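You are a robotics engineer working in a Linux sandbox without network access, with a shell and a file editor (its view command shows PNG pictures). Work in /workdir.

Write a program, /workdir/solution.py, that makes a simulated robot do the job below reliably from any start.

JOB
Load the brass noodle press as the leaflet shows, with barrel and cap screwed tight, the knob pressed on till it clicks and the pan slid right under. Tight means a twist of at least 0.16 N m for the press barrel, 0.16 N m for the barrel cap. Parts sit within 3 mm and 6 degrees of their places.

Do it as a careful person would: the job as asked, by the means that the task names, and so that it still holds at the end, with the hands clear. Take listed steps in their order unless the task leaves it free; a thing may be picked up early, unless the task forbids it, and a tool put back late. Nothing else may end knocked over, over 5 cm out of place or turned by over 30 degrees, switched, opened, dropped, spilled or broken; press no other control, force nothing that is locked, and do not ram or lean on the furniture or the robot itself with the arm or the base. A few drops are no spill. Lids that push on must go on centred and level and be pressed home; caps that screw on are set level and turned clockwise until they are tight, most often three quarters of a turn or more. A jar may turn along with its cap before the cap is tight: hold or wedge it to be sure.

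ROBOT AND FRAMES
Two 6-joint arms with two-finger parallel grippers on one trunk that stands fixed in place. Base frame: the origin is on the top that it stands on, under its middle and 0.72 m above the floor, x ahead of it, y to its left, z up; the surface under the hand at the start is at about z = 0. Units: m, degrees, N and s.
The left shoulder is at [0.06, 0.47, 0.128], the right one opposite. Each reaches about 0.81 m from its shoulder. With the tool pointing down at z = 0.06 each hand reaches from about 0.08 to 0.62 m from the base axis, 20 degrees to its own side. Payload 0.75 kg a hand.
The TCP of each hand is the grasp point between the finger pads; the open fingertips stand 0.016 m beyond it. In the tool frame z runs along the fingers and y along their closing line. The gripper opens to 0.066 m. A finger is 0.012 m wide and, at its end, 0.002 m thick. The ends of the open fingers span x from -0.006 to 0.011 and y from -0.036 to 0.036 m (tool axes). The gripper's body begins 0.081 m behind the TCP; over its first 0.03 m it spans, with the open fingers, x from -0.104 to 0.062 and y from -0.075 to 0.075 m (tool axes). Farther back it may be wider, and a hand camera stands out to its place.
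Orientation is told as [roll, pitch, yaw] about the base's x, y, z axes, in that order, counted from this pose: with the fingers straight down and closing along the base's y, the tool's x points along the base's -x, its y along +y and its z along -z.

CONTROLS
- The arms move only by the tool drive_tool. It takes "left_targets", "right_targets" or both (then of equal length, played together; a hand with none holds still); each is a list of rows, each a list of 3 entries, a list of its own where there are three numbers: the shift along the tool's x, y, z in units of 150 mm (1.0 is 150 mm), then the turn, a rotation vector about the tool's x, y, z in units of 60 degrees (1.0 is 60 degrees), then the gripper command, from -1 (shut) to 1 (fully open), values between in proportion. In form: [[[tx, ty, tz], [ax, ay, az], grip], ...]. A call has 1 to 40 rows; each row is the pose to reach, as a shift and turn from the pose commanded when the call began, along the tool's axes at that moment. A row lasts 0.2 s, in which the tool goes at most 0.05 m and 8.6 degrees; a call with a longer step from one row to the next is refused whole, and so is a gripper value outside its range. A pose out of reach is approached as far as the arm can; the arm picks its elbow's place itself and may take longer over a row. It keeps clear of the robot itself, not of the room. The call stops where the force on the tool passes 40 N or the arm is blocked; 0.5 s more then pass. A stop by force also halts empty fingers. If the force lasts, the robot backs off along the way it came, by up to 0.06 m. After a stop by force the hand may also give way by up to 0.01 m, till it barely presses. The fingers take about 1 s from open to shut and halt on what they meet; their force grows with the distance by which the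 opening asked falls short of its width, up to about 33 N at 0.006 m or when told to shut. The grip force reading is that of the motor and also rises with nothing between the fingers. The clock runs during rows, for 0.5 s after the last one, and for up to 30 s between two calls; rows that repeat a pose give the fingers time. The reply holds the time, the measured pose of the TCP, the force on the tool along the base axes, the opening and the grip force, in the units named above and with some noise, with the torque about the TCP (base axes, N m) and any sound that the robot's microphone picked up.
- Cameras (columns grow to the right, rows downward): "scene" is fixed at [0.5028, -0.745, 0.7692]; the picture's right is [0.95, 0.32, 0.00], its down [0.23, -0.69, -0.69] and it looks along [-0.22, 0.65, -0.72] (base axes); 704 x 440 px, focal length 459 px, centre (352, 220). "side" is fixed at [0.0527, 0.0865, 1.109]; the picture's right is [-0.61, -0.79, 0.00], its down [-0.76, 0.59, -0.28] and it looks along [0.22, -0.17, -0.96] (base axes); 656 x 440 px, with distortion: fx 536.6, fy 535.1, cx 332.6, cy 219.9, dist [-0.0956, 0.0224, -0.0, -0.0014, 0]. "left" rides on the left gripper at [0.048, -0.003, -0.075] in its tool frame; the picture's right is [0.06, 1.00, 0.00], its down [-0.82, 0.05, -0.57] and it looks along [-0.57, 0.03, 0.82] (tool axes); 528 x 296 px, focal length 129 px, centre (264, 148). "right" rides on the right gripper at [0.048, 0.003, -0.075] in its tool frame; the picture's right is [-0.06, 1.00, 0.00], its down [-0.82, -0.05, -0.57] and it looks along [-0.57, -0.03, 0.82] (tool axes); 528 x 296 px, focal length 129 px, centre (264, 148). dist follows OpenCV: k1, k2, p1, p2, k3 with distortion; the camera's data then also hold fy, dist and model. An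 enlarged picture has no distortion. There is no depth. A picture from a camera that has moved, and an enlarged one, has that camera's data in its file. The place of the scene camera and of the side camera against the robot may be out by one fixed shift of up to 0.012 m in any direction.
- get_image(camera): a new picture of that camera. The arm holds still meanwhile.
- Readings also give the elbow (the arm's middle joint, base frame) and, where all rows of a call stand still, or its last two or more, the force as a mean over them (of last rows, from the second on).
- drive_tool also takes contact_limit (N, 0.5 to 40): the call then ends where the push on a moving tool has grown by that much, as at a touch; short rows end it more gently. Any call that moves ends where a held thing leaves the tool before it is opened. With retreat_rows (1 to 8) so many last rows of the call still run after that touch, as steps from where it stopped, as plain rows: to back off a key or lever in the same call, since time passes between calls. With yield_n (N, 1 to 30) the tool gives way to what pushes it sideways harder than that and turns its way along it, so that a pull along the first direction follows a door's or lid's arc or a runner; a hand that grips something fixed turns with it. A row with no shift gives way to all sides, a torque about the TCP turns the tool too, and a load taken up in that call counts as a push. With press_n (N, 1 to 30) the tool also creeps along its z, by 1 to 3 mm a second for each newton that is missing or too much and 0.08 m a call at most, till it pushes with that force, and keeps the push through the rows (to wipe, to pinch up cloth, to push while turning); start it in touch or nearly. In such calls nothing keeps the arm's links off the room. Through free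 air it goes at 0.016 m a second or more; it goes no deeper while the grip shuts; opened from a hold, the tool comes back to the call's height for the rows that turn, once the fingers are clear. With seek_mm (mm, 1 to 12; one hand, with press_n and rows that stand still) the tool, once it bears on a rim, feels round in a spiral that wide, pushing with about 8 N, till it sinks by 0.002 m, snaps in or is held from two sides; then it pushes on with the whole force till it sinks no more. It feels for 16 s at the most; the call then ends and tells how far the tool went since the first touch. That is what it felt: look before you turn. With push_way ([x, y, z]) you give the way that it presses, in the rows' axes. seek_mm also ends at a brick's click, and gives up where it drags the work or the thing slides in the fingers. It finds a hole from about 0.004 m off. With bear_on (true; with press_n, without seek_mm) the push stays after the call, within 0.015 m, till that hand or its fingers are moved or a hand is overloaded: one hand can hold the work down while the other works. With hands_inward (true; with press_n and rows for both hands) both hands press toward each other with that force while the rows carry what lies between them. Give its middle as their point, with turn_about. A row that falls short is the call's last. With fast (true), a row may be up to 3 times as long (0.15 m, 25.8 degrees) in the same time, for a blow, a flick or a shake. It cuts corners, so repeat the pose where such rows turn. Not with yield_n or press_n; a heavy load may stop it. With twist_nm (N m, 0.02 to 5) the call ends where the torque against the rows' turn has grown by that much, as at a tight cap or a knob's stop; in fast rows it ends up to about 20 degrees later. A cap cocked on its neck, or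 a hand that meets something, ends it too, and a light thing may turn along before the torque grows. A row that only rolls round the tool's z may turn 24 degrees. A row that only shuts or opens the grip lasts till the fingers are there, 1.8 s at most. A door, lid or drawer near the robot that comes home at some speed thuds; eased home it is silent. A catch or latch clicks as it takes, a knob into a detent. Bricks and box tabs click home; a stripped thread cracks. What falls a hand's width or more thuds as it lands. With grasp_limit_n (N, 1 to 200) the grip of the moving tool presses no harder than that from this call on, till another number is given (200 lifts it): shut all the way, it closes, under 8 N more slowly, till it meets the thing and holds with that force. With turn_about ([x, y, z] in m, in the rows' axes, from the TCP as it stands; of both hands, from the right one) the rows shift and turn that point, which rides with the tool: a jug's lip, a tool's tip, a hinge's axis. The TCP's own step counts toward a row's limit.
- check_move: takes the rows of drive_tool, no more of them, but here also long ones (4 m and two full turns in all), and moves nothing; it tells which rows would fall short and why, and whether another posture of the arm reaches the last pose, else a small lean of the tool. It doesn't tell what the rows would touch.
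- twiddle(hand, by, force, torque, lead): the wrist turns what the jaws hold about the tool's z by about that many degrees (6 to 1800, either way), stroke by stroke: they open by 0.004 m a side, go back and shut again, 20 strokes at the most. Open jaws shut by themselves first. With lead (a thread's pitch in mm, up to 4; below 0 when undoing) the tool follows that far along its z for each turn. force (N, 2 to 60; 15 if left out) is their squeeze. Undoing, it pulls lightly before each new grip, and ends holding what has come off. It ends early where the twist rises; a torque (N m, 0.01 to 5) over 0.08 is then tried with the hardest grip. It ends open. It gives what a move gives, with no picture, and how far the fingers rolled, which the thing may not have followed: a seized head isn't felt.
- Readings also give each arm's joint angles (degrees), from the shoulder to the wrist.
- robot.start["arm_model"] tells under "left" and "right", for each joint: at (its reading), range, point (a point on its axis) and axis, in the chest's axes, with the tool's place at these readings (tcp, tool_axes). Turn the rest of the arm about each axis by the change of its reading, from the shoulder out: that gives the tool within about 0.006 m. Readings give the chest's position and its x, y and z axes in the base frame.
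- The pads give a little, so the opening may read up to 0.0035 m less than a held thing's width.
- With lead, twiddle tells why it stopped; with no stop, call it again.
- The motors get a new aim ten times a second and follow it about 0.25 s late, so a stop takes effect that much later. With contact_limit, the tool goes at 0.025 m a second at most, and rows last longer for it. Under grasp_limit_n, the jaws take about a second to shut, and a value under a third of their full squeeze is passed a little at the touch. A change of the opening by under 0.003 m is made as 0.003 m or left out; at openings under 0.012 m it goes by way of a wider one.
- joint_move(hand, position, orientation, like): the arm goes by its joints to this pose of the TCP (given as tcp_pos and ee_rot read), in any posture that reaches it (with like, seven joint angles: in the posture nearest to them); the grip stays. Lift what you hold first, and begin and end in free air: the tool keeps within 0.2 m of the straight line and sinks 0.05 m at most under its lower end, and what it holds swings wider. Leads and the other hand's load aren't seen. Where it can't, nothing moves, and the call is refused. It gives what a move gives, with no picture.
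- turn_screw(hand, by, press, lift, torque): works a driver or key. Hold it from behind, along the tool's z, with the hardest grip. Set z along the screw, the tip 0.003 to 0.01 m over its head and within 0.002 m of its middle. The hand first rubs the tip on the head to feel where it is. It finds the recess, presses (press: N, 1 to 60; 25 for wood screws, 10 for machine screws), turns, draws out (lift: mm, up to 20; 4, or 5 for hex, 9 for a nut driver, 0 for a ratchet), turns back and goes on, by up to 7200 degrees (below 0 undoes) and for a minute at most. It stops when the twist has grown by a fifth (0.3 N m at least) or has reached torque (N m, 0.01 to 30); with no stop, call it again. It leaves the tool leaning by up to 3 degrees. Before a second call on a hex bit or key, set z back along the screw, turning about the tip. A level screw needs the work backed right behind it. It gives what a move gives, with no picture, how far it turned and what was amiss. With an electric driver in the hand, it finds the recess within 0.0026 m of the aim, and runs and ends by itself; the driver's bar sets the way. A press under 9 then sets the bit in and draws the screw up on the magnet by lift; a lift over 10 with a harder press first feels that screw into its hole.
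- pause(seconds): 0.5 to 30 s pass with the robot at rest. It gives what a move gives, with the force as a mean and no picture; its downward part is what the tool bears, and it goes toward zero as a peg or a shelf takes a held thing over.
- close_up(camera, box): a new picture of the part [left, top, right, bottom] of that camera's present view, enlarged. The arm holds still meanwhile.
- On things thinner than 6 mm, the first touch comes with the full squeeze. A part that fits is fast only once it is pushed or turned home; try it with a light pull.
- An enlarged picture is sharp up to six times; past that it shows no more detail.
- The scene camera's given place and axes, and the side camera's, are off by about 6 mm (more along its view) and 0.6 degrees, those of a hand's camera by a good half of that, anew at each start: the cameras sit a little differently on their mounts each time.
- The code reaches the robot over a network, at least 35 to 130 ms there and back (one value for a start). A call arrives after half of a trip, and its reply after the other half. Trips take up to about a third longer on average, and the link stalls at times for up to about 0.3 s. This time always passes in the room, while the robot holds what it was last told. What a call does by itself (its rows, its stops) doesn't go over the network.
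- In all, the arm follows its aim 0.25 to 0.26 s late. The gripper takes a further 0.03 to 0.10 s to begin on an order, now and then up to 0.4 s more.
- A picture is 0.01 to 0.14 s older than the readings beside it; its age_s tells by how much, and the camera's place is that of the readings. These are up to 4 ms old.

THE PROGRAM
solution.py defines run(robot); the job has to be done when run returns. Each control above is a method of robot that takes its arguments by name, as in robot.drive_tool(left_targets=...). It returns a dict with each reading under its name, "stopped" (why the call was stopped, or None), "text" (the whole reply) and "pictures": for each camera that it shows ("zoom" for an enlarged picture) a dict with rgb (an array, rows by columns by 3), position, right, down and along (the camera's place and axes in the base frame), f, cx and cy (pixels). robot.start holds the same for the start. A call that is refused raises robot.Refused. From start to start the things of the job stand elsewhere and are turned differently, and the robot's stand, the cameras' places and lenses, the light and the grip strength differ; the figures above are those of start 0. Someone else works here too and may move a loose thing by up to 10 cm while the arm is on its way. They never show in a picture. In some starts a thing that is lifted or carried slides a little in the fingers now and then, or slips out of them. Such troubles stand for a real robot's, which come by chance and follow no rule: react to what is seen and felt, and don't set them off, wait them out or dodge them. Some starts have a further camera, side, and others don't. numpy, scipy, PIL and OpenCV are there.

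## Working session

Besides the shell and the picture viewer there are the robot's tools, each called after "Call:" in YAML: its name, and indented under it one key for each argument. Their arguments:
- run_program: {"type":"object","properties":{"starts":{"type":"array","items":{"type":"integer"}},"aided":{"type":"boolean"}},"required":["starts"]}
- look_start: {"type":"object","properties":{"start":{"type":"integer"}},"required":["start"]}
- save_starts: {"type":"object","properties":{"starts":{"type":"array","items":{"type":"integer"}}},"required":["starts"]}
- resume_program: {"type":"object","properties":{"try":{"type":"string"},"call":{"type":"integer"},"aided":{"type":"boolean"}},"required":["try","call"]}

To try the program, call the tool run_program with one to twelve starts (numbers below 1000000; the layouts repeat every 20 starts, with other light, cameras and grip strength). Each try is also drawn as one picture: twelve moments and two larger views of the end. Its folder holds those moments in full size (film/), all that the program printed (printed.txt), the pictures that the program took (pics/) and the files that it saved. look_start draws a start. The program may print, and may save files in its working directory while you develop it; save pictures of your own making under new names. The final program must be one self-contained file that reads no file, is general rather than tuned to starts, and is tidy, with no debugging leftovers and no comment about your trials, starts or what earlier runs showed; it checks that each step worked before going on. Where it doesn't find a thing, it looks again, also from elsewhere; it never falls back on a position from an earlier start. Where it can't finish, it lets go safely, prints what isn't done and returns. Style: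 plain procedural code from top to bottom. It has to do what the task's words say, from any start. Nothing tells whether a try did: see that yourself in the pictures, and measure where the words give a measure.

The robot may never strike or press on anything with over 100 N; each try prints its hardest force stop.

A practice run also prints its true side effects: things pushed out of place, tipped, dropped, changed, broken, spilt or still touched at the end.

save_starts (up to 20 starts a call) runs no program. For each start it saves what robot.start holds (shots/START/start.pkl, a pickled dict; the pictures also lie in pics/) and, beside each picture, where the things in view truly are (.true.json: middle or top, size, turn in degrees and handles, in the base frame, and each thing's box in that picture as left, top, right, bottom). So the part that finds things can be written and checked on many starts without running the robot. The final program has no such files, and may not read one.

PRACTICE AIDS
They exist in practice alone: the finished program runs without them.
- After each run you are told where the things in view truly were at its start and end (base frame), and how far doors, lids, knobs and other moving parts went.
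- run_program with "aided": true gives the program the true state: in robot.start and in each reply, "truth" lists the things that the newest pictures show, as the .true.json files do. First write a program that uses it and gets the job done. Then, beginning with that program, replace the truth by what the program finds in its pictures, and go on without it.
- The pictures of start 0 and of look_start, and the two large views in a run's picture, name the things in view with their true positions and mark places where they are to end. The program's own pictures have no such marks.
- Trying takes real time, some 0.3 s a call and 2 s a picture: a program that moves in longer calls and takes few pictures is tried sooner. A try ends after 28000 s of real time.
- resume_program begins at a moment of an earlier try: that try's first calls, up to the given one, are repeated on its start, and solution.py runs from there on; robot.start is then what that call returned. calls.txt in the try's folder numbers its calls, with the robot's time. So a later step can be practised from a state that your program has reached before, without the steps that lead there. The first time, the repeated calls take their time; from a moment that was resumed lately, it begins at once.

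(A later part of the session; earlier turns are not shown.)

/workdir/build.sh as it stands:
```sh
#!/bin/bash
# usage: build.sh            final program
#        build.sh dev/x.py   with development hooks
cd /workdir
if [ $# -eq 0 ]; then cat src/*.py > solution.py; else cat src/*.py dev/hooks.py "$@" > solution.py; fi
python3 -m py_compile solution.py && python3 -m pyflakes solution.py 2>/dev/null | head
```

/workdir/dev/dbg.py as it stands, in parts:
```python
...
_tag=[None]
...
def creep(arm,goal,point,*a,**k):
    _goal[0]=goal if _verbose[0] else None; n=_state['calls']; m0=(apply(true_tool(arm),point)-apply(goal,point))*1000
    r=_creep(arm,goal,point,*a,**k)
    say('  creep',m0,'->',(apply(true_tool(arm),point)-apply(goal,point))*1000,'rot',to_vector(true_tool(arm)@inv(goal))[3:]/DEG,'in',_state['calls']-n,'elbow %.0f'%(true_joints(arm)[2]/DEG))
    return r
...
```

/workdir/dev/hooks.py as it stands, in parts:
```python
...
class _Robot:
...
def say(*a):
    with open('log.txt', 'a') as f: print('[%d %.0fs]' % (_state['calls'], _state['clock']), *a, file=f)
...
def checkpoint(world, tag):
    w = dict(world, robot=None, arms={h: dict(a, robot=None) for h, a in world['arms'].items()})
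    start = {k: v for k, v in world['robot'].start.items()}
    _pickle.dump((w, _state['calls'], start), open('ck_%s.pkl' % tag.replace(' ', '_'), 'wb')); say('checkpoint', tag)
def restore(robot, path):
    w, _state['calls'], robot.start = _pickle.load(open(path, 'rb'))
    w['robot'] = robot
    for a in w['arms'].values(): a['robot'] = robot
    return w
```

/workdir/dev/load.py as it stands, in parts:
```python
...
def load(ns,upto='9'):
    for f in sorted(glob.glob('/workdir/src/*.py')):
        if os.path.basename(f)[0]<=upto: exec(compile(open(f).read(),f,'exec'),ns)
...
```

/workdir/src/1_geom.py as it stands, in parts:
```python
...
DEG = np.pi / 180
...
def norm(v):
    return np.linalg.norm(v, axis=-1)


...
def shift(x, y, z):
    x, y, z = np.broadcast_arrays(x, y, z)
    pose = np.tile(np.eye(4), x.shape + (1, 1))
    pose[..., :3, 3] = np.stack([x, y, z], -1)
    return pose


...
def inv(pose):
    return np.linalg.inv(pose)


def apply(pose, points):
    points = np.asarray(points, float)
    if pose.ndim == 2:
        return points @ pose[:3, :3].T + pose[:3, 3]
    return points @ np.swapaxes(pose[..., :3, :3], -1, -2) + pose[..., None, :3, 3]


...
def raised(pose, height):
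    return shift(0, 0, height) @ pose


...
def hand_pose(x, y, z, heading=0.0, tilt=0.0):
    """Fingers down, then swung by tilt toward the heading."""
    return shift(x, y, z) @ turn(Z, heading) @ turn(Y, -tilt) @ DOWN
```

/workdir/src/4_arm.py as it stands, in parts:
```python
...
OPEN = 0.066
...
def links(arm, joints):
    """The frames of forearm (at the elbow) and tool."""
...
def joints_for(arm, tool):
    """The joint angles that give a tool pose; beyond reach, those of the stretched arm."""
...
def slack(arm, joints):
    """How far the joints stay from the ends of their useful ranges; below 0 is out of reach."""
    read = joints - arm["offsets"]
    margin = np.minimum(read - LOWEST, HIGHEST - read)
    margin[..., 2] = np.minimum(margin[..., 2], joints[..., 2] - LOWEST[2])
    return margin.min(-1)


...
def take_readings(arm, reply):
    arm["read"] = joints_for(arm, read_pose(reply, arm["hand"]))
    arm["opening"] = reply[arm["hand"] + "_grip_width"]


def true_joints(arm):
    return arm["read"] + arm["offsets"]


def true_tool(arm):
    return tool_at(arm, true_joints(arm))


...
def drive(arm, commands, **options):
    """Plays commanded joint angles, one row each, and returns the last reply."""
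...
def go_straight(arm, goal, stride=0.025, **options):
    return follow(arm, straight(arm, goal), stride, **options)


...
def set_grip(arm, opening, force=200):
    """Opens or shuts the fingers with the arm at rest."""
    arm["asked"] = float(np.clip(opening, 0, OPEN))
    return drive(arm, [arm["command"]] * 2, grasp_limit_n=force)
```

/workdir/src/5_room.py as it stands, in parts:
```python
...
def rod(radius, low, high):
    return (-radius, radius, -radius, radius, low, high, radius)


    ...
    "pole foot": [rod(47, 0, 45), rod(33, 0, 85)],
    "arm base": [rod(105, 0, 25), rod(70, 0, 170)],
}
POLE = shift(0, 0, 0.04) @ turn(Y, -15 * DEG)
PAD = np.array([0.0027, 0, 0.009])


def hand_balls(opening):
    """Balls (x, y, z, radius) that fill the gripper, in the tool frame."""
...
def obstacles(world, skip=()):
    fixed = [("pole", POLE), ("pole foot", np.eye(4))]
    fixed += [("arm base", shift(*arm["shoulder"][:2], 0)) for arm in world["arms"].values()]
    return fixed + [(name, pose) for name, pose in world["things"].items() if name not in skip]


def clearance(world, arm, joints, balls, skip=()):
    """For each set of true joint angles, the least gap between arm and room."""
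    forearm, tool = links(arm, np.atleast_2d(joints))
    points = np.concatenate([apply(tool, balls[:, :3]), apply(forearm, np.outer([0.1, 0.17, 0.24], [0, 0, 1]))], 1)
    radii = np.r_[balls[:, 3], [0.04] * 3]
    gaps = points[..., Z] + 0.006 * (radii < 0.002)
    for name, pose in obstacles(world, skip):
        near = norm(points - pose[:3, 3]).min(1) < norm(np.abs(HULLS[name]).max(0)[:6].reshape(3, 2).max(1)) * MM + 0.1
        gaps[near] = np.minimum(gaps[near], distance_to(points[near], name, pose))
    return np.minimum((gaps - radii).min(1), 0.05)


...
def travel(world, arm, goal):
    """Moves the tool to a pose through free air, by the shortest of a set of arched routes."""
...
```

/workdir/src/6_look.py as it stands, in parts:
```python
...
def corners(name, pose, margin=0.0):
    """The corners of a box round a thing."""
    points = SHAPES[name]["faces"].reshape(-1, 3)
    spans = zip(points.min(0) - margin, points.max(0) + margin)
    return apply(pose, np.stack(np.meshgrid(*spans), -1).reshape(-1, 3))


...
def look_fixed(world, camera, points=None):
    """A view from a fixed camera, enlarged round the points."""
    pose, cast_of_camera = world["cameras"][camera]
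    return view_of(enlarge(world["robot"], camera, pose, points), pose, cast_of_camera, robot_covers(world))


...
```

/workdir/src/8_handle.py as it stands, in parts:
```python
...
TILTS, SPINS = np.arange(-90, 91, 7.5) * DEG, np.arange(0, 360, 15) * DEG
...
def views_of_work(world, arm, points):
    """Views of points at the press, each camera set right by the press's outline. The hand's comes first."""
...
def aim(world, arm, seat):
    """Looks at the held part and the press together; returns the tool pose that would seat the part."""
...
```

```bash
cd /workdir && cat runs/025_start2/log.txt; cat runs/025_start2/printed.txt
```

```text
[583 559s]  fit work 0.83 n161 moved [ 0.37 -0.13  0.3 ] [-0.16  0.18 -0.05] sd [0.19 0.24 0.56 0.12 0.1  0.18]
[584 559s]  fit work 0.69 n245 moved [-0.65  0.63  0.91] [-0.01  0.17  0.  ] sd [0.83 0.59 0.68 0.07 0.09 0.17]
[585 559s]  fit work 0.80 n141 moved [0.24 0.51 0.32] [-0.23  0.17 -0.07] sd [0.38 0.16 1.13 0.07 0.11 0.11]
[585 559s]  fit piston 0.84 n165 moved [-0.29 -0.02 -0.88] [-0.12  0.26  0.  ] sd [0.44 0.38 0.22 0.3  0.35 0.57]
[585 559s] piston at [ -0.51   0.31 137.81] [ -0.36   0.17 225.81]
[585 559s] PLAN knob right 15 22.5 None 0.6s
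[587 563s]  fit knob 0.82 n138 moved [ 0.01  0.99 -2.38] [0.01 0.05 0.78] sd [0.15 0.42 0.74 0.41 0.44 4.72]
[589 566s]  fit knob 0.93 n208 moved [ 0.78 -0.88  0.58] [-0.06  0.22 -3.01] sd [0.14 0.07 0.23 0.39 0.31 2.64]
[592 568s]   creep [-1.8  -0.11 10.75] -> [ 0.22  0.05 -0.27] rot [-0.24 -0.17  3.14] in 3 elbow 123
[593 568s]  fit knob 0.93 n216 moved [ 0.06 -0.01  0.25] [-0.04  0.12 -1.24] sd [0.13 0.06 0.19 0.36 0.29 2.36]
[598 572s]   creep [ 0.11  0.04 20.71] -> [-0.25 -0.21  0.18] rot [-0.23 -0.29  4.37] in 5 elbow 124
[599 572s]  fit knob 0.81 n235 moved [0.   0.17 0.18] [ 0.03 -0.15 -2.3 ] sd [0.13 0.05 0.17 0.3  0.25 2.44]
[603 575s]   creep [-0.19 -0.36  8.  ] -> [-0.26 -0.3   0.65] rot [-0.36 -0.06  6.68] in 4 elbow 124
[606 579s]  fit knob 0.71 n179 moved [-0.21  0.2   0.06] [ 0.16 -0.06 -0.21] sd [0.2  0.09 0.26 0.43 0.37 1.35]
[606 579s] held [2.8  0.19 9.6 ] 0.04
[608 583s]  fit work 0.82 n131 moved [0.38 0.06 0.95] [-0.26  0.14 -0.2 ] sd [0.29 0.32 0.66 0.15 0.12 0.23]
[609 583s]  fit work 0.75 n101 moved [-0.45  0.69  0.8 ] [-0.27 -0.03 -0.  ] sd [1.14 0.82 0.91 0.18 0.21 0.34]
[610 583s]  fit work 0.69 n122 moved [ 0.21 -0.39  1.18] [ 0.09  0.33 -0.11] sd [0.48 0.36 1.17 0.11 0.14 0.14]
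[610 583s]  fit knob 0.58 n315 moved [-0.1  -1.23 -0.32] [ 0.15 -1.11  0.6 ] sd [0.11 0.08 0.09 0.36 0.33 0.96]
[612 585s]    steer [-0.16 -0.02 -3.  ] -> [-0.63  0.5   0.77] rot [-0.46  0.39  0.17] Fz 1
[613 586s]    steer [ 0.28 -0.22 -1.2 ] -> [-1.14  0.21 -0.32] rot [-0.59  0.57  0.2 ] Fz 3
[613 586s]   creep [0.4  0.05 6.75] -> [-1.14  0.21 -0.32] rot [-0.59  0.57  0.2 ] in 2 elbow 51
[614 586s]  fit work 0.84 n120 moved [0.57 0.07 0.2 ] [-0.25  0.14 -0.15] sd [0.31 0.33 0.71 0.17 0.13 0.24]
[615 586s]  fit work 0.71 n95 moved [-0.2   0.49  0.6 ] [-0.31 -0.01 -0.  ] sd [1.24 0.87 1.   0.2  0.22 0.34]
[616 586s]  fit work 0.66 n114 moved [ 0.01 -0.52  1.11] [ 0.14  0.26 -0.11] sd [0.53 0.38 1.17 0.12 0.17 0.14]
[616 586s]  fit knob 0.65 n298 moved [ 0.45 -0.18 -1.13] [ 0.4  -0.5   0.16] sd [0.12 0.09 0.1  0.36 0.33 0.97]
[616 586s] checkpoint knob_over
[617 588s]    steer [ 0.42  0.01 -2.  ] -> [-0.54  0.52 23.02] rot [-0.3   0.11 -0.08] Fz 4
[618 588s]    steer [ 0.23 -0.22 -2.  ] -> [-0.07  0.07 21.36] rot [-0.52  0.13 -0.11] Fz 4
[619 589s]    steer [ 0.03 -0.03 -2.  ] -> [-0.15 -0.14 18.09] rot [-0.69  0.23 -0.09] Fz 5
[620 590s]    steer [ 0.06  0.06 -2.  ] -> [-0.25  0.17 15.02] rot [-0.83  0.2  -0.  ] Fz 4
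[621 591s]    steer [ 0.07 -0.05 -2.  ] -> [ 0.1   0.21 12.73] rot [-0.91  0.25  0.01] Fz 4
[622 591s]    steer [-0.03 -0.06 -2.18] -> [0.47 0.81 9.42] rot [-0.92  0.25  0.05] Fz 4
[623 592s]    steer [-0.14 -0.24 -3.17] -> [0.71 0.93 7.11] rot [-0.75  0.14  0.09] Fz 6
[624 593s]    steer [-0.21 -0.28 -3.87] -> [0.65 1.15 4.69] rot [-0.59  0.03  0.14] Fz 8
[625 594s]    steer [-0.2  -0.34 -4.59] -> [0.67 0.26 3.15] rot [-0.45 -0.19 -0.36] Fz 9
[626 594s]    steer [-0.2  -0.08 -3.15] -> [0.52 0.28 2.14] rot [-0.28 -0.3  -0.33] Fz 11
[627 595s]    steer [-0.16 -0.08 -2.14] -> [0.48 0.2  1.63] rot [-0.11 -0.4  -0.31] Fz 11
[627 595s]   creep [-0.89 -0.02 26.31] -> [0.48 0.2  1.63] rot [-0.11 -0.4  -0.31] in 11 elbow 58
[628 595s]  fit work 0.83 n110 moved [0.09 0.26 0.2 ] [-0.23  0.11 -0.13] sd [0.31 0.33 0.71 0.17 0.14 0.24]
[629 595s]  fit work 0.68 n74 moved [-0.25  0.41  0.62] [-0.27 -0.04 -0.  ] sd [1.23 0.89 0.99 0.23 0.24 0.34]
[630 595s]  fit work 0.68 n96 moved [-0.88 -0.4   0.75] [ 0.12 -0.11 -0.11] sd [0.65 0.4  1.23 0.13 0.26 0.14]
[630 595s]  fit knob 0.66 n281 moved [-0.68  0.15  0.07] [-0.07 -0.01  0.06] sd [0.15 0.11 0.11 0.36 0.35 0.98]
[630 595s] left [  0.24   0.1  -18.3 ]
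[630 595s] checkpoint knob_held
[631 598s]   <drive_tool> right joints allow a turn about the tool's z of: [170.0, -170.0] stopped=None
[631 598s] pressed 10 [  0.18   0.11 -19.53] [3.7, 5.9, 12.1] 0.04
[632 598s]  fit work 0.83 n109 moved [0.04 0.36 0.41] [-0.24  0.13 -0.18] sd [0.32 0.33 0.7  0.17 0.14 0.24]
[633 598s]  fit work 0.70 n75 moved [-0.28  0.38  0.62] [-0.28 -0.03 -0.  ] sd [1.24 0.89 1.   0.23 0.24 0.34]
[634 598s]  fit work 0.67 n96 moved [-0.78 -0.45  0.89] [ 0.13 -0.06 -0.12] sd [0.69 0.41 1.24 0.13 0.28 0.15]
[634 598s]  fit knob 0.67 n276 moved [ 0.1  -0.15  0.42] [-0.05 -0.13  0.05] sd [0.15 0.11 0.11 0.36 0.35 0.97]
[634 598s] left [  0.34  -0.13 -19.32]
[635 601s]   <drive_tool> right joints allow a turn about the tool's z of: [170.0, -170.0] stopped=None
[635 601s] pressed 20 [  0.96   0.97 -25.34] [1.4, 2.1, 20.4] 0.04
[636 601s]  fit work 0.85 n102 moved [0.01 0.33 0.14] [-0.27  0.13 -0.19] sd [0.34 0.34 0.7  0.18 0.15 0.26]
[637 601s]  fit work 0.63 n67 moved [-0.48  0.6   0.83] [-0.25 -0.05 -0.  ] sd [1.23 0.88 0.98 0.24 0.24 0.34]
[638 601s]  fit work 0.67 n91 moved [-0.71 -0.44  0.93] [ 0.12 -0.04 -0.11] sd [0.68 0.43 1.27 0.15 0.28 0.15]
[638 601s]  fit knob 0.68 n273 moved [-0.33 -0.21 -0.57] [-0.77  0.35  0.09] sd [0.16 0.12 0.12 0.37 0.34 0.96]
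[638 601s] left [  0.64   0.76 -25.64]
[639 604s]   <drive_tool> right joints allow a turn about the tool's z of: [170.0, -170.0] | heard: snap stopped=None
[639 604s] pressed 30 [  2.13   1.96 -32.96] [-0.8, -2.9, 32.4] 0.04
[640 604s]  fit work 0.85 n91 moved [0.27 0.54 0.43] [-0.21  0.14 -0.14] sd [0.39 0.4  0.79 0.2  0.17 0.27]
[641 604s]  fit work 0.63 n64 moved [-0.49  0.65  0.86] [-0.23 -0.06 -0.  ] sd [1.23 0.88 0.98 0.24 0.27 0.34]
[642 604s]  fit work 0.69 n85 moved [-0.74 -0.35  0.92] [ 0.09 -0.05 -0.14] sd [0.67 0.44 1.29 0.15 0.29 0.15]
[642 604s]  fit knob 0.57 n245 moved [-0.02 -1.59  2.54] [-3.38  1.86  0.02] sd [0.19 0.14 0.14 0.4  0.39 0.95]
[642 604s] left [  1.85   0.13 -30.68]
[642 604s] checkpoint knob_pressed
```

```bash
cd /workdir && cat > dev/exp11.py <<'EOF'
def run(robot):
    robot=_Robot(robot)
    robot.drive_tool(right_targets=[[[0,0,0],[0,0,0],1.0]]*5+[[[0,0,-0.1*k],[0,0,0],1.0] for k in range(1,6)])
    robot.pause(seconds=3)
    m=robot.start.get('arm_model')
EOF
./build.sh dev/exp11.py; python3 -c "
import pickle
s=pickle.load(open('shots/2/start.pkl','rb'))
print(s['arm_model']['left']['range'])"
```

```text
[[-175.0, 175.0], [-104.0, 70.0], [0.0, 0.0], [2.0, 178.0], [-175.0, 175.0], [-105.0, 126.0], [-175.0, 175.0]]
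```

Call:
resume_program:
  try: "025_start2"
  call: 634

```text
start 2: the program ran to its end; ended at 605 s after 2 calls; force stops 0; side effects: none; picture: runs/026_start2/film.png
truly, at the start (base frame, m): die cup middle [0.16, 0.015, 0.009], turned -82.0 degrees; pandan dough middle [0.336, 0.281, 0.023], turned 105.0 degrees; piston middle [0.132, -0.195, 0.044], turned 1.0 degrees; catch pan middle [0.414, -0.344, 0.02], turned 8.0 degrees; press barrel middle [0.321, 0.177, 0.026], turned 78.0 degrees; barrel cap middle [0.217, -0.149, 0.009], turned -159.0 degrees; push knob middle [0.334, -0.193, 0.016], turned 24.0 degrees; leaflet middle [0.565, 0.0, 0.133], turned -91.0 degrees; flat dough saucer middle [0.24, 0.3, 0.003], turned -90.0 degrees
truly, at the end (base frame, m): piston middle [0.33, 0.0, 0.182], turned -12.0 degrees; catch pan middle [0.414, -0.344, 0.02], turned 8.0 degrees; press barrel middle [0.33, 0.0, 0.13], turned 150.0 degrees; barrel cap middle [0.33, 0.0, 0.169], turned 125.0 degrees; push knob middle [0.329, 0.0, 0.231], turned 69.0 degrees; leaflet middle [0.565, 0.0, 0.133], turned -91.0 degrees; flat dough saucer middle [0.24, 0.3, 0.003], turned -90.0 degrees
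```

Call:
resume_program:
  try: "025_start2"
  call: 638

```text
start 2: the program ran to its end; ended at 608 s after 2 calls; force stops 0; side effects: lod dough broken; picture: runs/027_start2/film.png
truly, at the start (base frame, m): die cup middle [0.16, 0.015, 0.009], turned -82.0 degrees; pandan dough middle [0.336, 0.281, 0.023], turned 105.0 degrees; piston middle [0.132, -0.195, 0.044], turned 1.0 degrees; catch pan middle [0.414, -0.344, 0.02], turned 8.0 degrees; press barrel middle [0.321, 0.177, 0.026], turned 78.0 degrees; barrel cap middle [0.217, -0.149, 0.009], turned -159.0 degrees; push knob middle [0.334, -0.193, 0.016], turned 24.0 degrees; leaflet middle [0.565, 0.0, 0.133], turned -91.0 degrees; flat dough saucer middle [0.24, 0.3, 0.003], turned -90.0 degrees
truly, at the end (base frame, m): piston middle [0.33, 0.0, 0.176], turned -12.0 degrees; catch pan middle [0.414, -0.344, 0.02], turned 8.0 degrees; press barrel middle [0.33, 0.0, 0.13], turned 150.0 degrees; barrel cap middle [0.33, 0.0, 0.169], turned 125.0 degrees; push knob middle [0.33, 0.001, 0.225], turned 69.0 degrees; leaflet middle [0.565, 0.0, 0.133], turned -91.0 degrees; flat dough saucer middle [0.24, 0.3, 0.003], turned -90.0 degrees
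```

```bash
cd /workdir && python3 - <<'EOF'
import re
p='src/5_room.py'; s=open(p).read()
s=s.replace('''    "arm base": [rod(105, 0, 25), rod(70, 0, 170)],
''','''    "arm base": [rod(105, 0, 25), rod(70, 0, 170)],
    "forearm": [rod(45, -60, 340)],
    "hand": [(-9, 16, -40, 40, -25, 16, 0), (-20, 29, -48, 48, -81, -25, 0), (-31, 64, -76, 76, -120, -68, 20),
             (-120, 0, -38, 38, -162, -88, 0), rod(42, -240, -110)],
''')
s=s.replace('''    for name, pose in obstacles(world, skip):
        near''','''    other = other_arm(world, arm)
    for name, pose in [*obstacles(world, skip), *zip(("forearm", "hand"), links(other, true_joints(other)))]:
        near''')
s=s.replace('''def clearance(world''','''def other_arm(world, arm):
    return next(other for other in world["arms"].values() if other is not arm)


def clearance(world''')
open(p,'w').write(s)
EOF
cat > dev/exp12.py <<'EOF'
def close_in(arm, goal):
    go_straight(arm, goal, 0.012)
    for _ in range(4):
        say('   off',(true_tool(arm)[:3,3]-goal[:3,3])*1000,(joints_for(arm, goal) - true_joints(arm))/DEG)
        if norm(true_tool(arm)[:3,3] - goal[:3,3]) > 0.0015:
            drive(arm, [arm["command"] + 0.7 * (joints_for(arm, goal) - true_joints(arm))])
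def run(robot):
    robot=_Robot(robot); world=restore(robot,'/workdir/runs/025_start2/ck_knob_over.pkl'); _tag[0]=1
    S=world['things']['stand']; arm=world['arms']['right']; holder=world['arms']['left']
    tip=apply(world['things']['piston'],[0,0,.088]); over=shift(*tip)
    goal=aim(world,arm,over); foot=arm['held'][1][:3,3]
    creep(arm,raised(goal,-.008),foot,.008)
    checkpoint(world,'on')
    top=world['things']['cap']@shift(0,0,.0164)
    tilts=np.array([-75,-67.5,67.5,75])*DEG
    tools=top@hand_pose(0,0,.0065,SPINS[None],tilts[:,None])@shift(*-PAD)
    backs=raised(tools@shift(0,0,-.05),.004)
    J=joints_for(holder,np.array([tools,backs]))
    room=slack(holder,J).min(0)
    gaps=clearance(world,holder,J[1].reshape(-1,6),hand_balls(.03),[]).reshape(room.shape)
    gaps2=clearance(world,holder,J[0].reshape(-1,6),hand_balls(.03),['cap','piston']).reshape(room.shape)
    for i in range(4):
        for k in range(24):
            if room[i,k]>0: say(tilts[i]/DEG,SPINS[k]/DEG,J[0,i,k]/DEG,'room %.0f gaps %.0f %.0f'%(room[i,k]/DEG,gaps[i,k]*1000,gaps2[i,k]*1000))
EOF
./build.sh dev/dbg.py dev/exp12.py
```

```text
(no output)
```

Call:
resume_program:
  try: "025_start2"
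  call: 616

```text
start 2: the program ran to its end; ended at 590 s after 7 calls; force stops 0; side effects: lod knob is still touched; picture: runs/028_start2/film.png
truly, at the start (base frame, m): die cup middle [0.16, 0.015, 0.009], turned -82.0 degrees; pandan dough middle [0.336, 0.281, 0.023], turned 105.0 degrees; piston middle [0.132, -0.195, 0.044], turned 1.0 degrees; catch pan middle [0.414, -0.344, 0.02], turned 8.0 degrees; press barrel middle [0.321, 0.177, 0.026], turned 78.0 degrees; barrel cap middle [0.217, -0.149, 0.009], turned -159.0 degrees; push knob middle [0.334, -0.193, 0.016], turned 24.0 degrees; leaflet middle [0.565, 0.0, 0.133], turned -91.0 degrees; flat dough saucer middle [0.24, 0.3, 0.003], turned -90.0 degrees
truly, at the end (base frame, m): piston middle [0.33, 0.0, 0.182], turned -12.0 degrees; catch pan middle [0.414, -0.344, 0.02], turned 8.0 degrees; press barrel middle [0.33, 0.0, 0.13], turned 150.0 degrees; barrel cap middle [0.33, 0.0, 0.169], turned 125.0 degrees; push knob middle [0.33, 0.001, 0.234], turned 71.0 degrees; leaflet middle [0.565, 0.0, 0.133], turned -91.0 degrees; flat dough saucer middle [0.24, 0.3, 0.003], turned -90.0 degrees
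```

```bash
cd /workdir && cat runs/028_start2/log.txt; cat runs/028_start2/printed.txt
```

```text
[617 586s]  fit work 0.83 n118 moved [ 0.47 -0.01  0.23] [-0.25  0.12 -0.16] sd [0.32 0.33 0.71 0.16 0.13 0.24]
[618 586s]  fit work 0.73 n97 moved [-0.37  0.63  0.74] [-0.32  0.01  0.  ] sd [1.22 0.87 0.99 0.2  0.22 0.34]
[619 586s]  fit work 0.65 n114 moved [-0.01 -0.52  1.12] [ 0.14  0.26 -0.12] sd [0.53 0.38 1.17 0.12 0.18 0.14]
[619 586s]  fit knob 0.63 n295 moved [-0.12 -0.3   0.88] [-0.42  0.1   0.11] sd [0.13 0.09 0.1  0.36 0.34 0.97]
[623 590s]   creep [-0.92 -0.24 15.16] -> [0.65 0.43 0.39] rot [-1.29  0.23 -0.11] in 4 elbow 53
[623 590s] checkpoint on
[623 590s] -75.0 45.0 [-38.74  41.08  64.3  -73.73  92.39 -73.38] room 20 gaps 25 7
[623 590s] -75.0 59.99999999999999 [-38.82  30.55  83.18 -79.28  76.62 -68.62] room 32 gaps 25 7
[623 590s] -75.0 75.0 [-40.74  21.92  97.81 -88.63  60.96 -63.99] room 40 gaps 25 7
[623 590s] -75.0 90.0 [ -44.99   15.    108.84 -103.2    45.1   -56.83] room 32 gaps 25 7
[623 590s] -75.0 105.0 [ -51.73   10.3   115.93 -128.78   30.03  -40.61] room 17 gaps 25 7
[623 590s] -75.0 135.0 [-68.73  10.2  116.07 129.79  29.66  39.89] room 17 gaps 25 7
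[623 590s] -75.0 150.0 [-75.53  14.84 109.1  103.72  44.66  56.55] room 32 gaps 25 7
[623 590s] -75.0 165.0 [-79.85  21.7   98.17  88.96  60.52  63.84] room 40 gaps 25 7
[623 590s] -75.0 180.0 [-81.83  30.28  83.64  79.48  76.19  68.5 ] room 32 gaps 25 7
[623 590s] -75.0 195.0 [-81.95  40.75  64.91  73.83  91.94  73.22] room 21 gaps 18 7
[623 590s] -67.5 45.0 [-39.65  39.42  62.22 -66.79  90.91 -77.  ] room 22 gaps 29 7
[623 590s] -67.5 59.99999999999999 [-39.81  28.88  80.71 -71.19  74.43 -74.85] room 33 gaps 29 7
[623 590s] -67.5 75.0 [-41.75  20.28  94.86 -78.21  57.86 -73.56] room 42 gaps 29 7
[623 590s] -67.5 90.0 [-45.88  13.42 105.44 -88.4   40.53 -71.38] room 28 gaps 28 7
[623 590s] -67.5 105.0 [ -52.27    8.78  112.16 -106.48   22.38  -62.91] room 10 gaps 24 7
[623 590s] -67.5 135.0 [-68.2    8.69 112.29 107.27  21.88  62.4 ] room 9 gaps 19 6
[623 590s] -67.5 150.0 [-74.65  13.25 105.68  88.76  40.03  71.27] room 27 gaps 19 6
[623 590s] -67.5 165.0 [-78.84  20.07  95.21  78.44  57.39  73.52] room 42 gaps 20 -1
[623 590s] -67.5 180.0 [-80.83  28.62  81.16  71.35  73.97  74.81] room 33 gaps 8 -6
[623 590s] -67.5 195.0 [-81.05  39.09  62.82  66.88  90.44  76.91] room 22 gaps -1 -6
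[623 590s] 67.5 0.0 [ -80.59   28.35   80.59   71.18   74.02 -104.3 ] room 34 gaps -2 -39
[623 590s] 67.5 14.999999999999998 [ -80.82   38.8    62.36   66.93   90.53 -102.32] room 23 gaps -19 -44
[623 590s] 67.5 225.0 [-39.87  39.13  61.77 -66.85  91.   102.24] room 22 gaps 17 7
[623 590s] 67.5 239.99999999999997 [-40.06  28.62  80.15 -71.03  74.48 104.26] room 33 gaps 22 7
[623 590s] 67.5 255.0 [-42.    20.05  94.19 -77.72  57.84 105.33] room 42 gaps 18 7
[623 590s] 67.5 270.0 [-46.09  13.22 104.65 -87.34  40.38 107.09] room 28 gaps 17 7
[623 590s] 67.5 285.0 [ -52.4     8.61  111.29 -104.17   22.    114.52] room 9 gaps 25 7
[623 590s] 67.5 315.0 [ -68.08    8.52  111.42  104.9    21.49 -114.98] room 9 gaps 19 -18
[623 590s] 67.5 330.0 [ -74.44   13.05  104.89   87.67   39.87 -107.18] room 27 gaps 20 -26
[623 590s] 67.5 345.0 [ -78.59   19.83   94.53   77.95   57.36 -105.36] room 42 gaps 13 -32
[623 590s] 75.0 0.0 [ -81.67   29.91   83.2    79.35   76.19 -110.65] room 32 gaps 15 -27
[623 590s] 75.0 14.999999999999998 [ -81.8    40.39   64.53   73.9    92.01 -106.03] room 21 gaps 4 -36
[623 590s] 75.0 225.0 [-38.89  40.72  63.92 -73.8   92.46 105.87] room 20 gaps 25 7
[623 590s] 75.0 239.99999999999997 [-38.98  30.18  82.74 -79.15  76.63 110.53] room 32 gaps 25 7
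[623 590s] 75.0 255.0 [-40.91  21.54  97.29 -88.21  60.84 114.97] room 41 gaps 25 7
[623 590s] 75.0 270.0 [ -45.14   14.62  108.25 -102.35   44.76  121.85] room 32 gaps 25 7
[623 590s] 75.0 285.0 [ -51.82    9.91  115.27 -127.47   29.32  137.81] room 17 gaps 25 7
[623 590s] 75.0 315.0 [ -68.64    9.82  115.41  128.47   28.94 -138.54] room 16 gaps 25 1
[623 590s] 75.0 330.0 [ -75.38   14.45  108.5   102.85   44.31 -122.12] room 32 gaps 25 -7
[623 590s] 75.0 345.0 [ -79.68   21.32   97.64   88.53   60.4  -115.12] room 41 gaps 25 -15
```

```bash
cd /workdir && cat > dev/exp13.py <<'EOF'
def close_in(arm, goal):
    go_straight(arm, goal, 0.012)
    for _ in range(4):
        say('   off',(true_tool(arm)[:3,3]-goal[:3,3])*1000,(joints_for(arm, goal) - true_joints(arm))/DEG)
        if norm(true_tool(arm)[:3,3] - goal[:3,3]) > 0.0015:
            drive(arm, [arm["command"] + 0.7 * (joints_for(arm, goal) - true_joints(arm))])
def run(robot):
    robot=_Robot(robot); world=restore(robot,'/workdir/runs/028_start2/ck_on.pkl'); _tag[0]=2
    S=world['things']['stand']; arm=world['arms']['right']; holder=world['arms']['left']
    tip=apply(world['things']['piston'],[0,0,.088]); over=shift(*tip)
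    top=world['things']['cap']@shift(0,0,.0164)
    tool=top@hand_pose(0,0,.0065,75*DEG,-75*DEG)@shift(*-PAD)
    holder['asked']=.04
    travel(world,holder,raised(tool@shift(0,0,-.08),.01))
    pts=corners('cap',world['things']['cap'],.04)
    err=views_of_work(world,holder,pts)[0]['error']
    close_in(holder,raised(inv(err)@tool@shift(0,0,-.03),.006))
    err=views_of_work(world,holder,pts)[0]['error']
    close_in(holder,raised(inv(err)@tool,.004))
    err=views_of_work(world,holder,pts)[0]['error']
    checkpoint(world,'round')
    def tell(r,t):
        say(t,'holder',((err@true_tool(holder))[:3,3]-tool[:3,3])*1000,r['left_ft_force'],r['left_grip_width'],r['left_gripper_force'],'knob',((true_tool(arm)@arm['held'][1])[:3,3]-tip)*1000,r['right_ft_force'])
    for i in range(6):
        r=drive(holder,[holder['command']+joints_for(holder,raised(true_tool(holder),-.003))-true_joints(holder)]); tell(r,'down')
    r=set_grip(holder,0); tell(r,'shut')
    views_of_work(world,holder,pts)
    checkpoint(world,'holding')
    for n in (10,20,25,30):
        way=-true_tool(arm)[2,:3]
        r=drive(arm,[arm['command']]*6,press_n=n,push_way=way.tolist()); take_readings(holder,r); tell(r,'pressed %d'%n)
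        if 'snap' in r['text']: say([k for k in r],r['text']); break
    checkpoint(world,'pressed')
    look_fixed(world,'scene',pts)
    set_grip(arm,OPEN)
    go_straight(arm,raised(true_tool(arm),.03))
    set_grip(holder,.04)
    go_straight(holder,raised(true_tool(holder),.006)@shift(0,0,-.06))
EOF
./build.sh dev/dbg.py dev/exp13.py
```

```text
(no output)
```

Call:
resume_program:
  try: "028_start2"
  call: 623

```text
start 2: the program ran to its end; ended at 626 s after 37 calls; force stops 0; side effects: none; picture: runs/029_start2/film.png
truly, at the start (base frame, m): die cup middle [0.16, 0.015, 0.009], turned -82.0 degrees; pandan dough middle [0.336, 0.281, 0.023], turned 105.0 degrees; piston middle [0.132, -0.195, 0.044], turned 1.0 degrees; catch pan middle [0.414, -0.344, 0.02], turned 8.0 degrees; press barrel middle [0.321, 0.177, 0.026], turned 78.0 degrees; barrel cap middle [0.217, -0.149, 0.009], turned -159.0 degrees; push knob middle [0.334, -0.193, 0.016], turned 24.0 degrees; leaflet middle [0.565, 0.0, 0.133], turned -91.0 degrees; flat dough saucer middle [0.24, 0.3, 0.003], turned -90.0 degrees
truly, at the end (base frame, m): piston middle [0.33, -0.001, 0.182], turned -6.0 degrees; catch pan middle [0.414, -0.344, 0.02], turned 8.0 degrees; press barrel middle [0.33, 0.0, 0.13], turned 150.0 degrees; barrel cap middle [0.33, 0.0, 0.169], turned 125.0 degrees; push knob middle [0.33, -0.001, 0.23], turned 73.0 degrees; leaflet middle [0.565, 0.0, 0.133], turned -91.0 degrees; flat dough saucer middle [0.24, 0.3, 0.003], turned -90.0 degrees
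```

```bash
cd /workdir && cat runs/029_start2/log.txt; cat runs/029_start2/printed.txt
```

```text
[625 595s]  fit work 0.68 n119 moved [-0.52  1.21 -0.37] [-0.12 -0.    0.02] sd [0.19 0.41 0.42 0.2  0.14 0.27]
[626 595s]  fit work 0.71 n234 moved [-0.94  0.72  1.13] [0.03 0.13 0.  ] sd [0.68 0.48 0.58 0.07 0.1  0.17]
[627 595s]  fit work 0.68 n123 moved [-0.26 -0.17  0.31] [ 0.05 -0.15 -0.03] sd [0.42 0.22 1.11 0.11 0.21 0.11]
[628 598s]    off [ 0.45  0.22 -1.79] [ 0.01 -0.03  0.05 -0.5   0.29  0.1 ]
[629 599s]    off [ 1.44 -0.89  0.  ] [ 0.05 -0.06  0.16  0.07  0.41 -0.16]
[630 600s]    off [ 1.43 -0.98  0.3 ] [ 0.07 -0.02  0.08  0.23  0.47 -0.2 ]
[631 600s]    off [-0.27 -0.69  0.29] [ 0.1  -0.01  0.05  0.06  0.09  0.19]
[632 600s]  fit work 0.66 n101 moved [-0.7   1.14 -0.58] [-0.12  0.05  0.14] sd [0.2  0.34 0.46 0.16 0.16 0.26]
[633 600s]  fit work 0.72 n229 moved [-0.97  0.7   1.14] [0.04 0.12 0.01] sd [0.68 0.48 0.58 0.07 0.1  0.17]
[634 600s]  fit work 0.66 n115 moved [-0.23 -0.16  0.26] [ 0.04 -0.14 -0.05] sd [0.44 0.22 1.16 0.11 0.21 0.12]
[635 602s]    off [0.9  1.3  0.29] [-0.18  0.13  0.08 -0.53 -0.02  0.61]
[636 603s]    off [ 1.27 -0.79  2.07] [0.03 0.1  0.12 0.34 0.28 0.07]
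[637 604s]    off [ 1.57 -1.19  0.76] [ 0.05 -0.07  0.17  0.34  0.36 -0.15]
[638 605s]    off [ 0.97 -0.7  -0.34] [ 0.01 -0.17  0.16  0.13  0.1  -0.25]
[639 605s]  fit work 0.78 n76 moved [-0.68  0.89 -0.88] [-0.23  0.04  0.1 ] sd [0.26 0.36 0.73 0.19 0.2  0.28]
[640 605s]  fit work 0.71 n198 moved [-0.91  0.68  1.11] [0.04 0.15 0.  ] sd [0.71 0.5  0.61 0.08 0.1  0.17]
[641 605s]  fit work 0.67 n105 moved [-0.19 -0.18  0.14] [ 0.05 -0.13 -0.04] sd [0.46 0.22 1.21 0.11 0.21 0.12]
[641 605s] checkpoint round
[642 606s] down holder [ 1.12 -0.77  2.36] [-1.6, 1.0, 1.9] 0.04 0.1 knob [ 1.07  0.34 -7.38] [1.3, 2.3, 0.1]
[643 607s] down holder [ 1.21 -0.97  2.44] [0.6, 0.8, 3.6] 0.04 0.3 knob [ 1.07  0.34 -7.38] [0.5, 2.9, 0.9]
[644 608s] down holder [ 1.39 -0.98  2.42] [-0.8, 3.0, 7.1] 0.0403 1.2 knob [ 1.07  0.34 -7.38] [1.4, 1.3, 0.3]
[645 609s] down holder [ 1.38 -0.77  2.38] [-0.1, 1.9, 8.9] 0.0403 1.0 knob [ 1.07  0.34 -7.38] [1.6, 2.2, 0.3]
[646 610s] down holder [ 1.56 -0.88  2.26] [-2.3, 5.3, 11.1] 0.0406 1.9 knob [ 1.07  0.34 -7.38] [2.2, 2.8, 0.0]
[647 610s] down holder [ 1.74 -0.99  2.14] [-3.0, 7.6, 13.9] 0.0409 3.5 knob [ 1.07  0.34 -7.38] [1.3, 2.3, 0.7]
[648 612s] shut holder [-1.08 -2.29  3.82] [-5.8, 9.5, 15.5] 0.0087 33.1 knob [ 1.07  0.34 -7.38] [-0.4, 0.4, -0.5]
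[649 612s]  fit work 0.44 n11 moved [-1.03  1.14 -0.68] [-0.03 -0.02 -0.  ] sd [0.57 0.59 1.38 0.27 0.34 0.34]
[650 612s]  fit work 0.69 n200 moved [-0.94  0.59  1.11] [0.08 0.12 0.05] sd [0.7  0.5  0.61 0.08 0.1  0.17]
[651 612s]  fit work 0.63 n109 moved [-0.24 -0.19  0.28] [ 0.06 -0.15 -0.03] sd [0.45 0.22 1.21 0.11 0.2  0.12]
[651 612s] checkpoint holding
[652 614s]   <drive_tool> right joints allow a turn about the tool's z of: [170.0, -170.0] stopped=None
[652 614s] pressed 10 holder [-1.08 -2.3   3.72] [-4.9, 7.5, 14.4] 0.0087 33.5 knob [  1.05   0.57 -10.68] [4.2, 5.2, 12.8]
[653 616s]   <drive_tool> right joints allow a turn about the tool's z of: [170.0, -170.0] stopped=None
[653 616s] pressed 20 holder [-1.08 -2.29  3.63] [-5.1, 8.5, 15.7] 0.0087 33.1 knob [  1.87   2.28 -12.06] [1.4, 1.2, 21.0]
[654 618s]   <drive_tool> right joints allow a turn about the tool's z of: [170.0, -170.0] stopped=None
[654 618s] pressed 25 holder [-1.08 -2.3   3.53] [-4.4, 8.2, 14.4] 0.0087 32.8 knob [  2.5    4.19 -15.47] [2.7, 1.8, 26.7]
[655 620s]   <drive_tool> right joints allow a turn about the tool's z of: [170.0, -170.0] | heard: snap stopped=None
[655 620s] pressed 30 holder [-0.87 -2.29  3.53] [-5.7, 7.6, 15.3] 0.0084 33.5 knob [  2.9    4.45 -17.18] [-0.6, -1.6, 33.9]
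[655 620s] ['stopped', 'text', 'clock', 'left_tcp_pos', 'left_ee_rot', 'left_ft_force', 'left_mean force', 'left_moment', 'left_grip_width', 'left_gripper_force', 'left_joint angles', 'left_elbow', 'right_tcp_pos', 'right_ee_rot', 'right_ft_force', 'right_mean force', 'right_moment', 'right_grip_width', 'right_gripper_force', 'right_joint angles', 'right_elbow', "right joints allow a turn about the tool's z of", 'chest position', 'chest axes', 'heard', 'pictures'] clock: 619.8
left_tcp_pos: [0.3325, 0.0066, 0.1891]
left_ee_rot: [-12.6, 77.3, 61.1]
left_ft_force: [-5.7, 7.6, 15.3]
left_mean force: [-4.9, 7.85, 14.56]
left_moment: [0.74, 0.01, 0.23]
left_grip_width: 0.0084
left_gripper_force: 33.5
left_joint angles: [40.2, 22.2, 0.0, 98.2, 91.2, 63.0, 59.1]
left_elbow: [0.1889, 0.3611, 0.383]
right_tcp_pos: [0.3275, 0.0048, 0.2483]
right_ee_rot: [3.6, -28.1, 58.4]
right_ft_force: [-0.6, -1.6, 33.9]
right_mean force: [0.66, -0.41, 32.17]
right_moment: [-0.53, 0.14, 0.02]
right_grip_width: 0.04
right_gripper_force: 32.6
right_joint angles: [59.5, 18.7, 0.0, 65.3, 3.3, 67.9, -0.3]
right_elbow: [0.1381, -0.338, 0.3929]
right joints allow a turn about the tool's z of: [170.0, -170.0]
chest position: [0.0001, 0.0001, 0.128]
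chest axes: [[1.0, 0.0, 0.0006], [0.0, 1.0, 0.0001], [-0.0006, -0.0001, 1.0]]
heard: snap
[655 620s] checkpoint pressed
```

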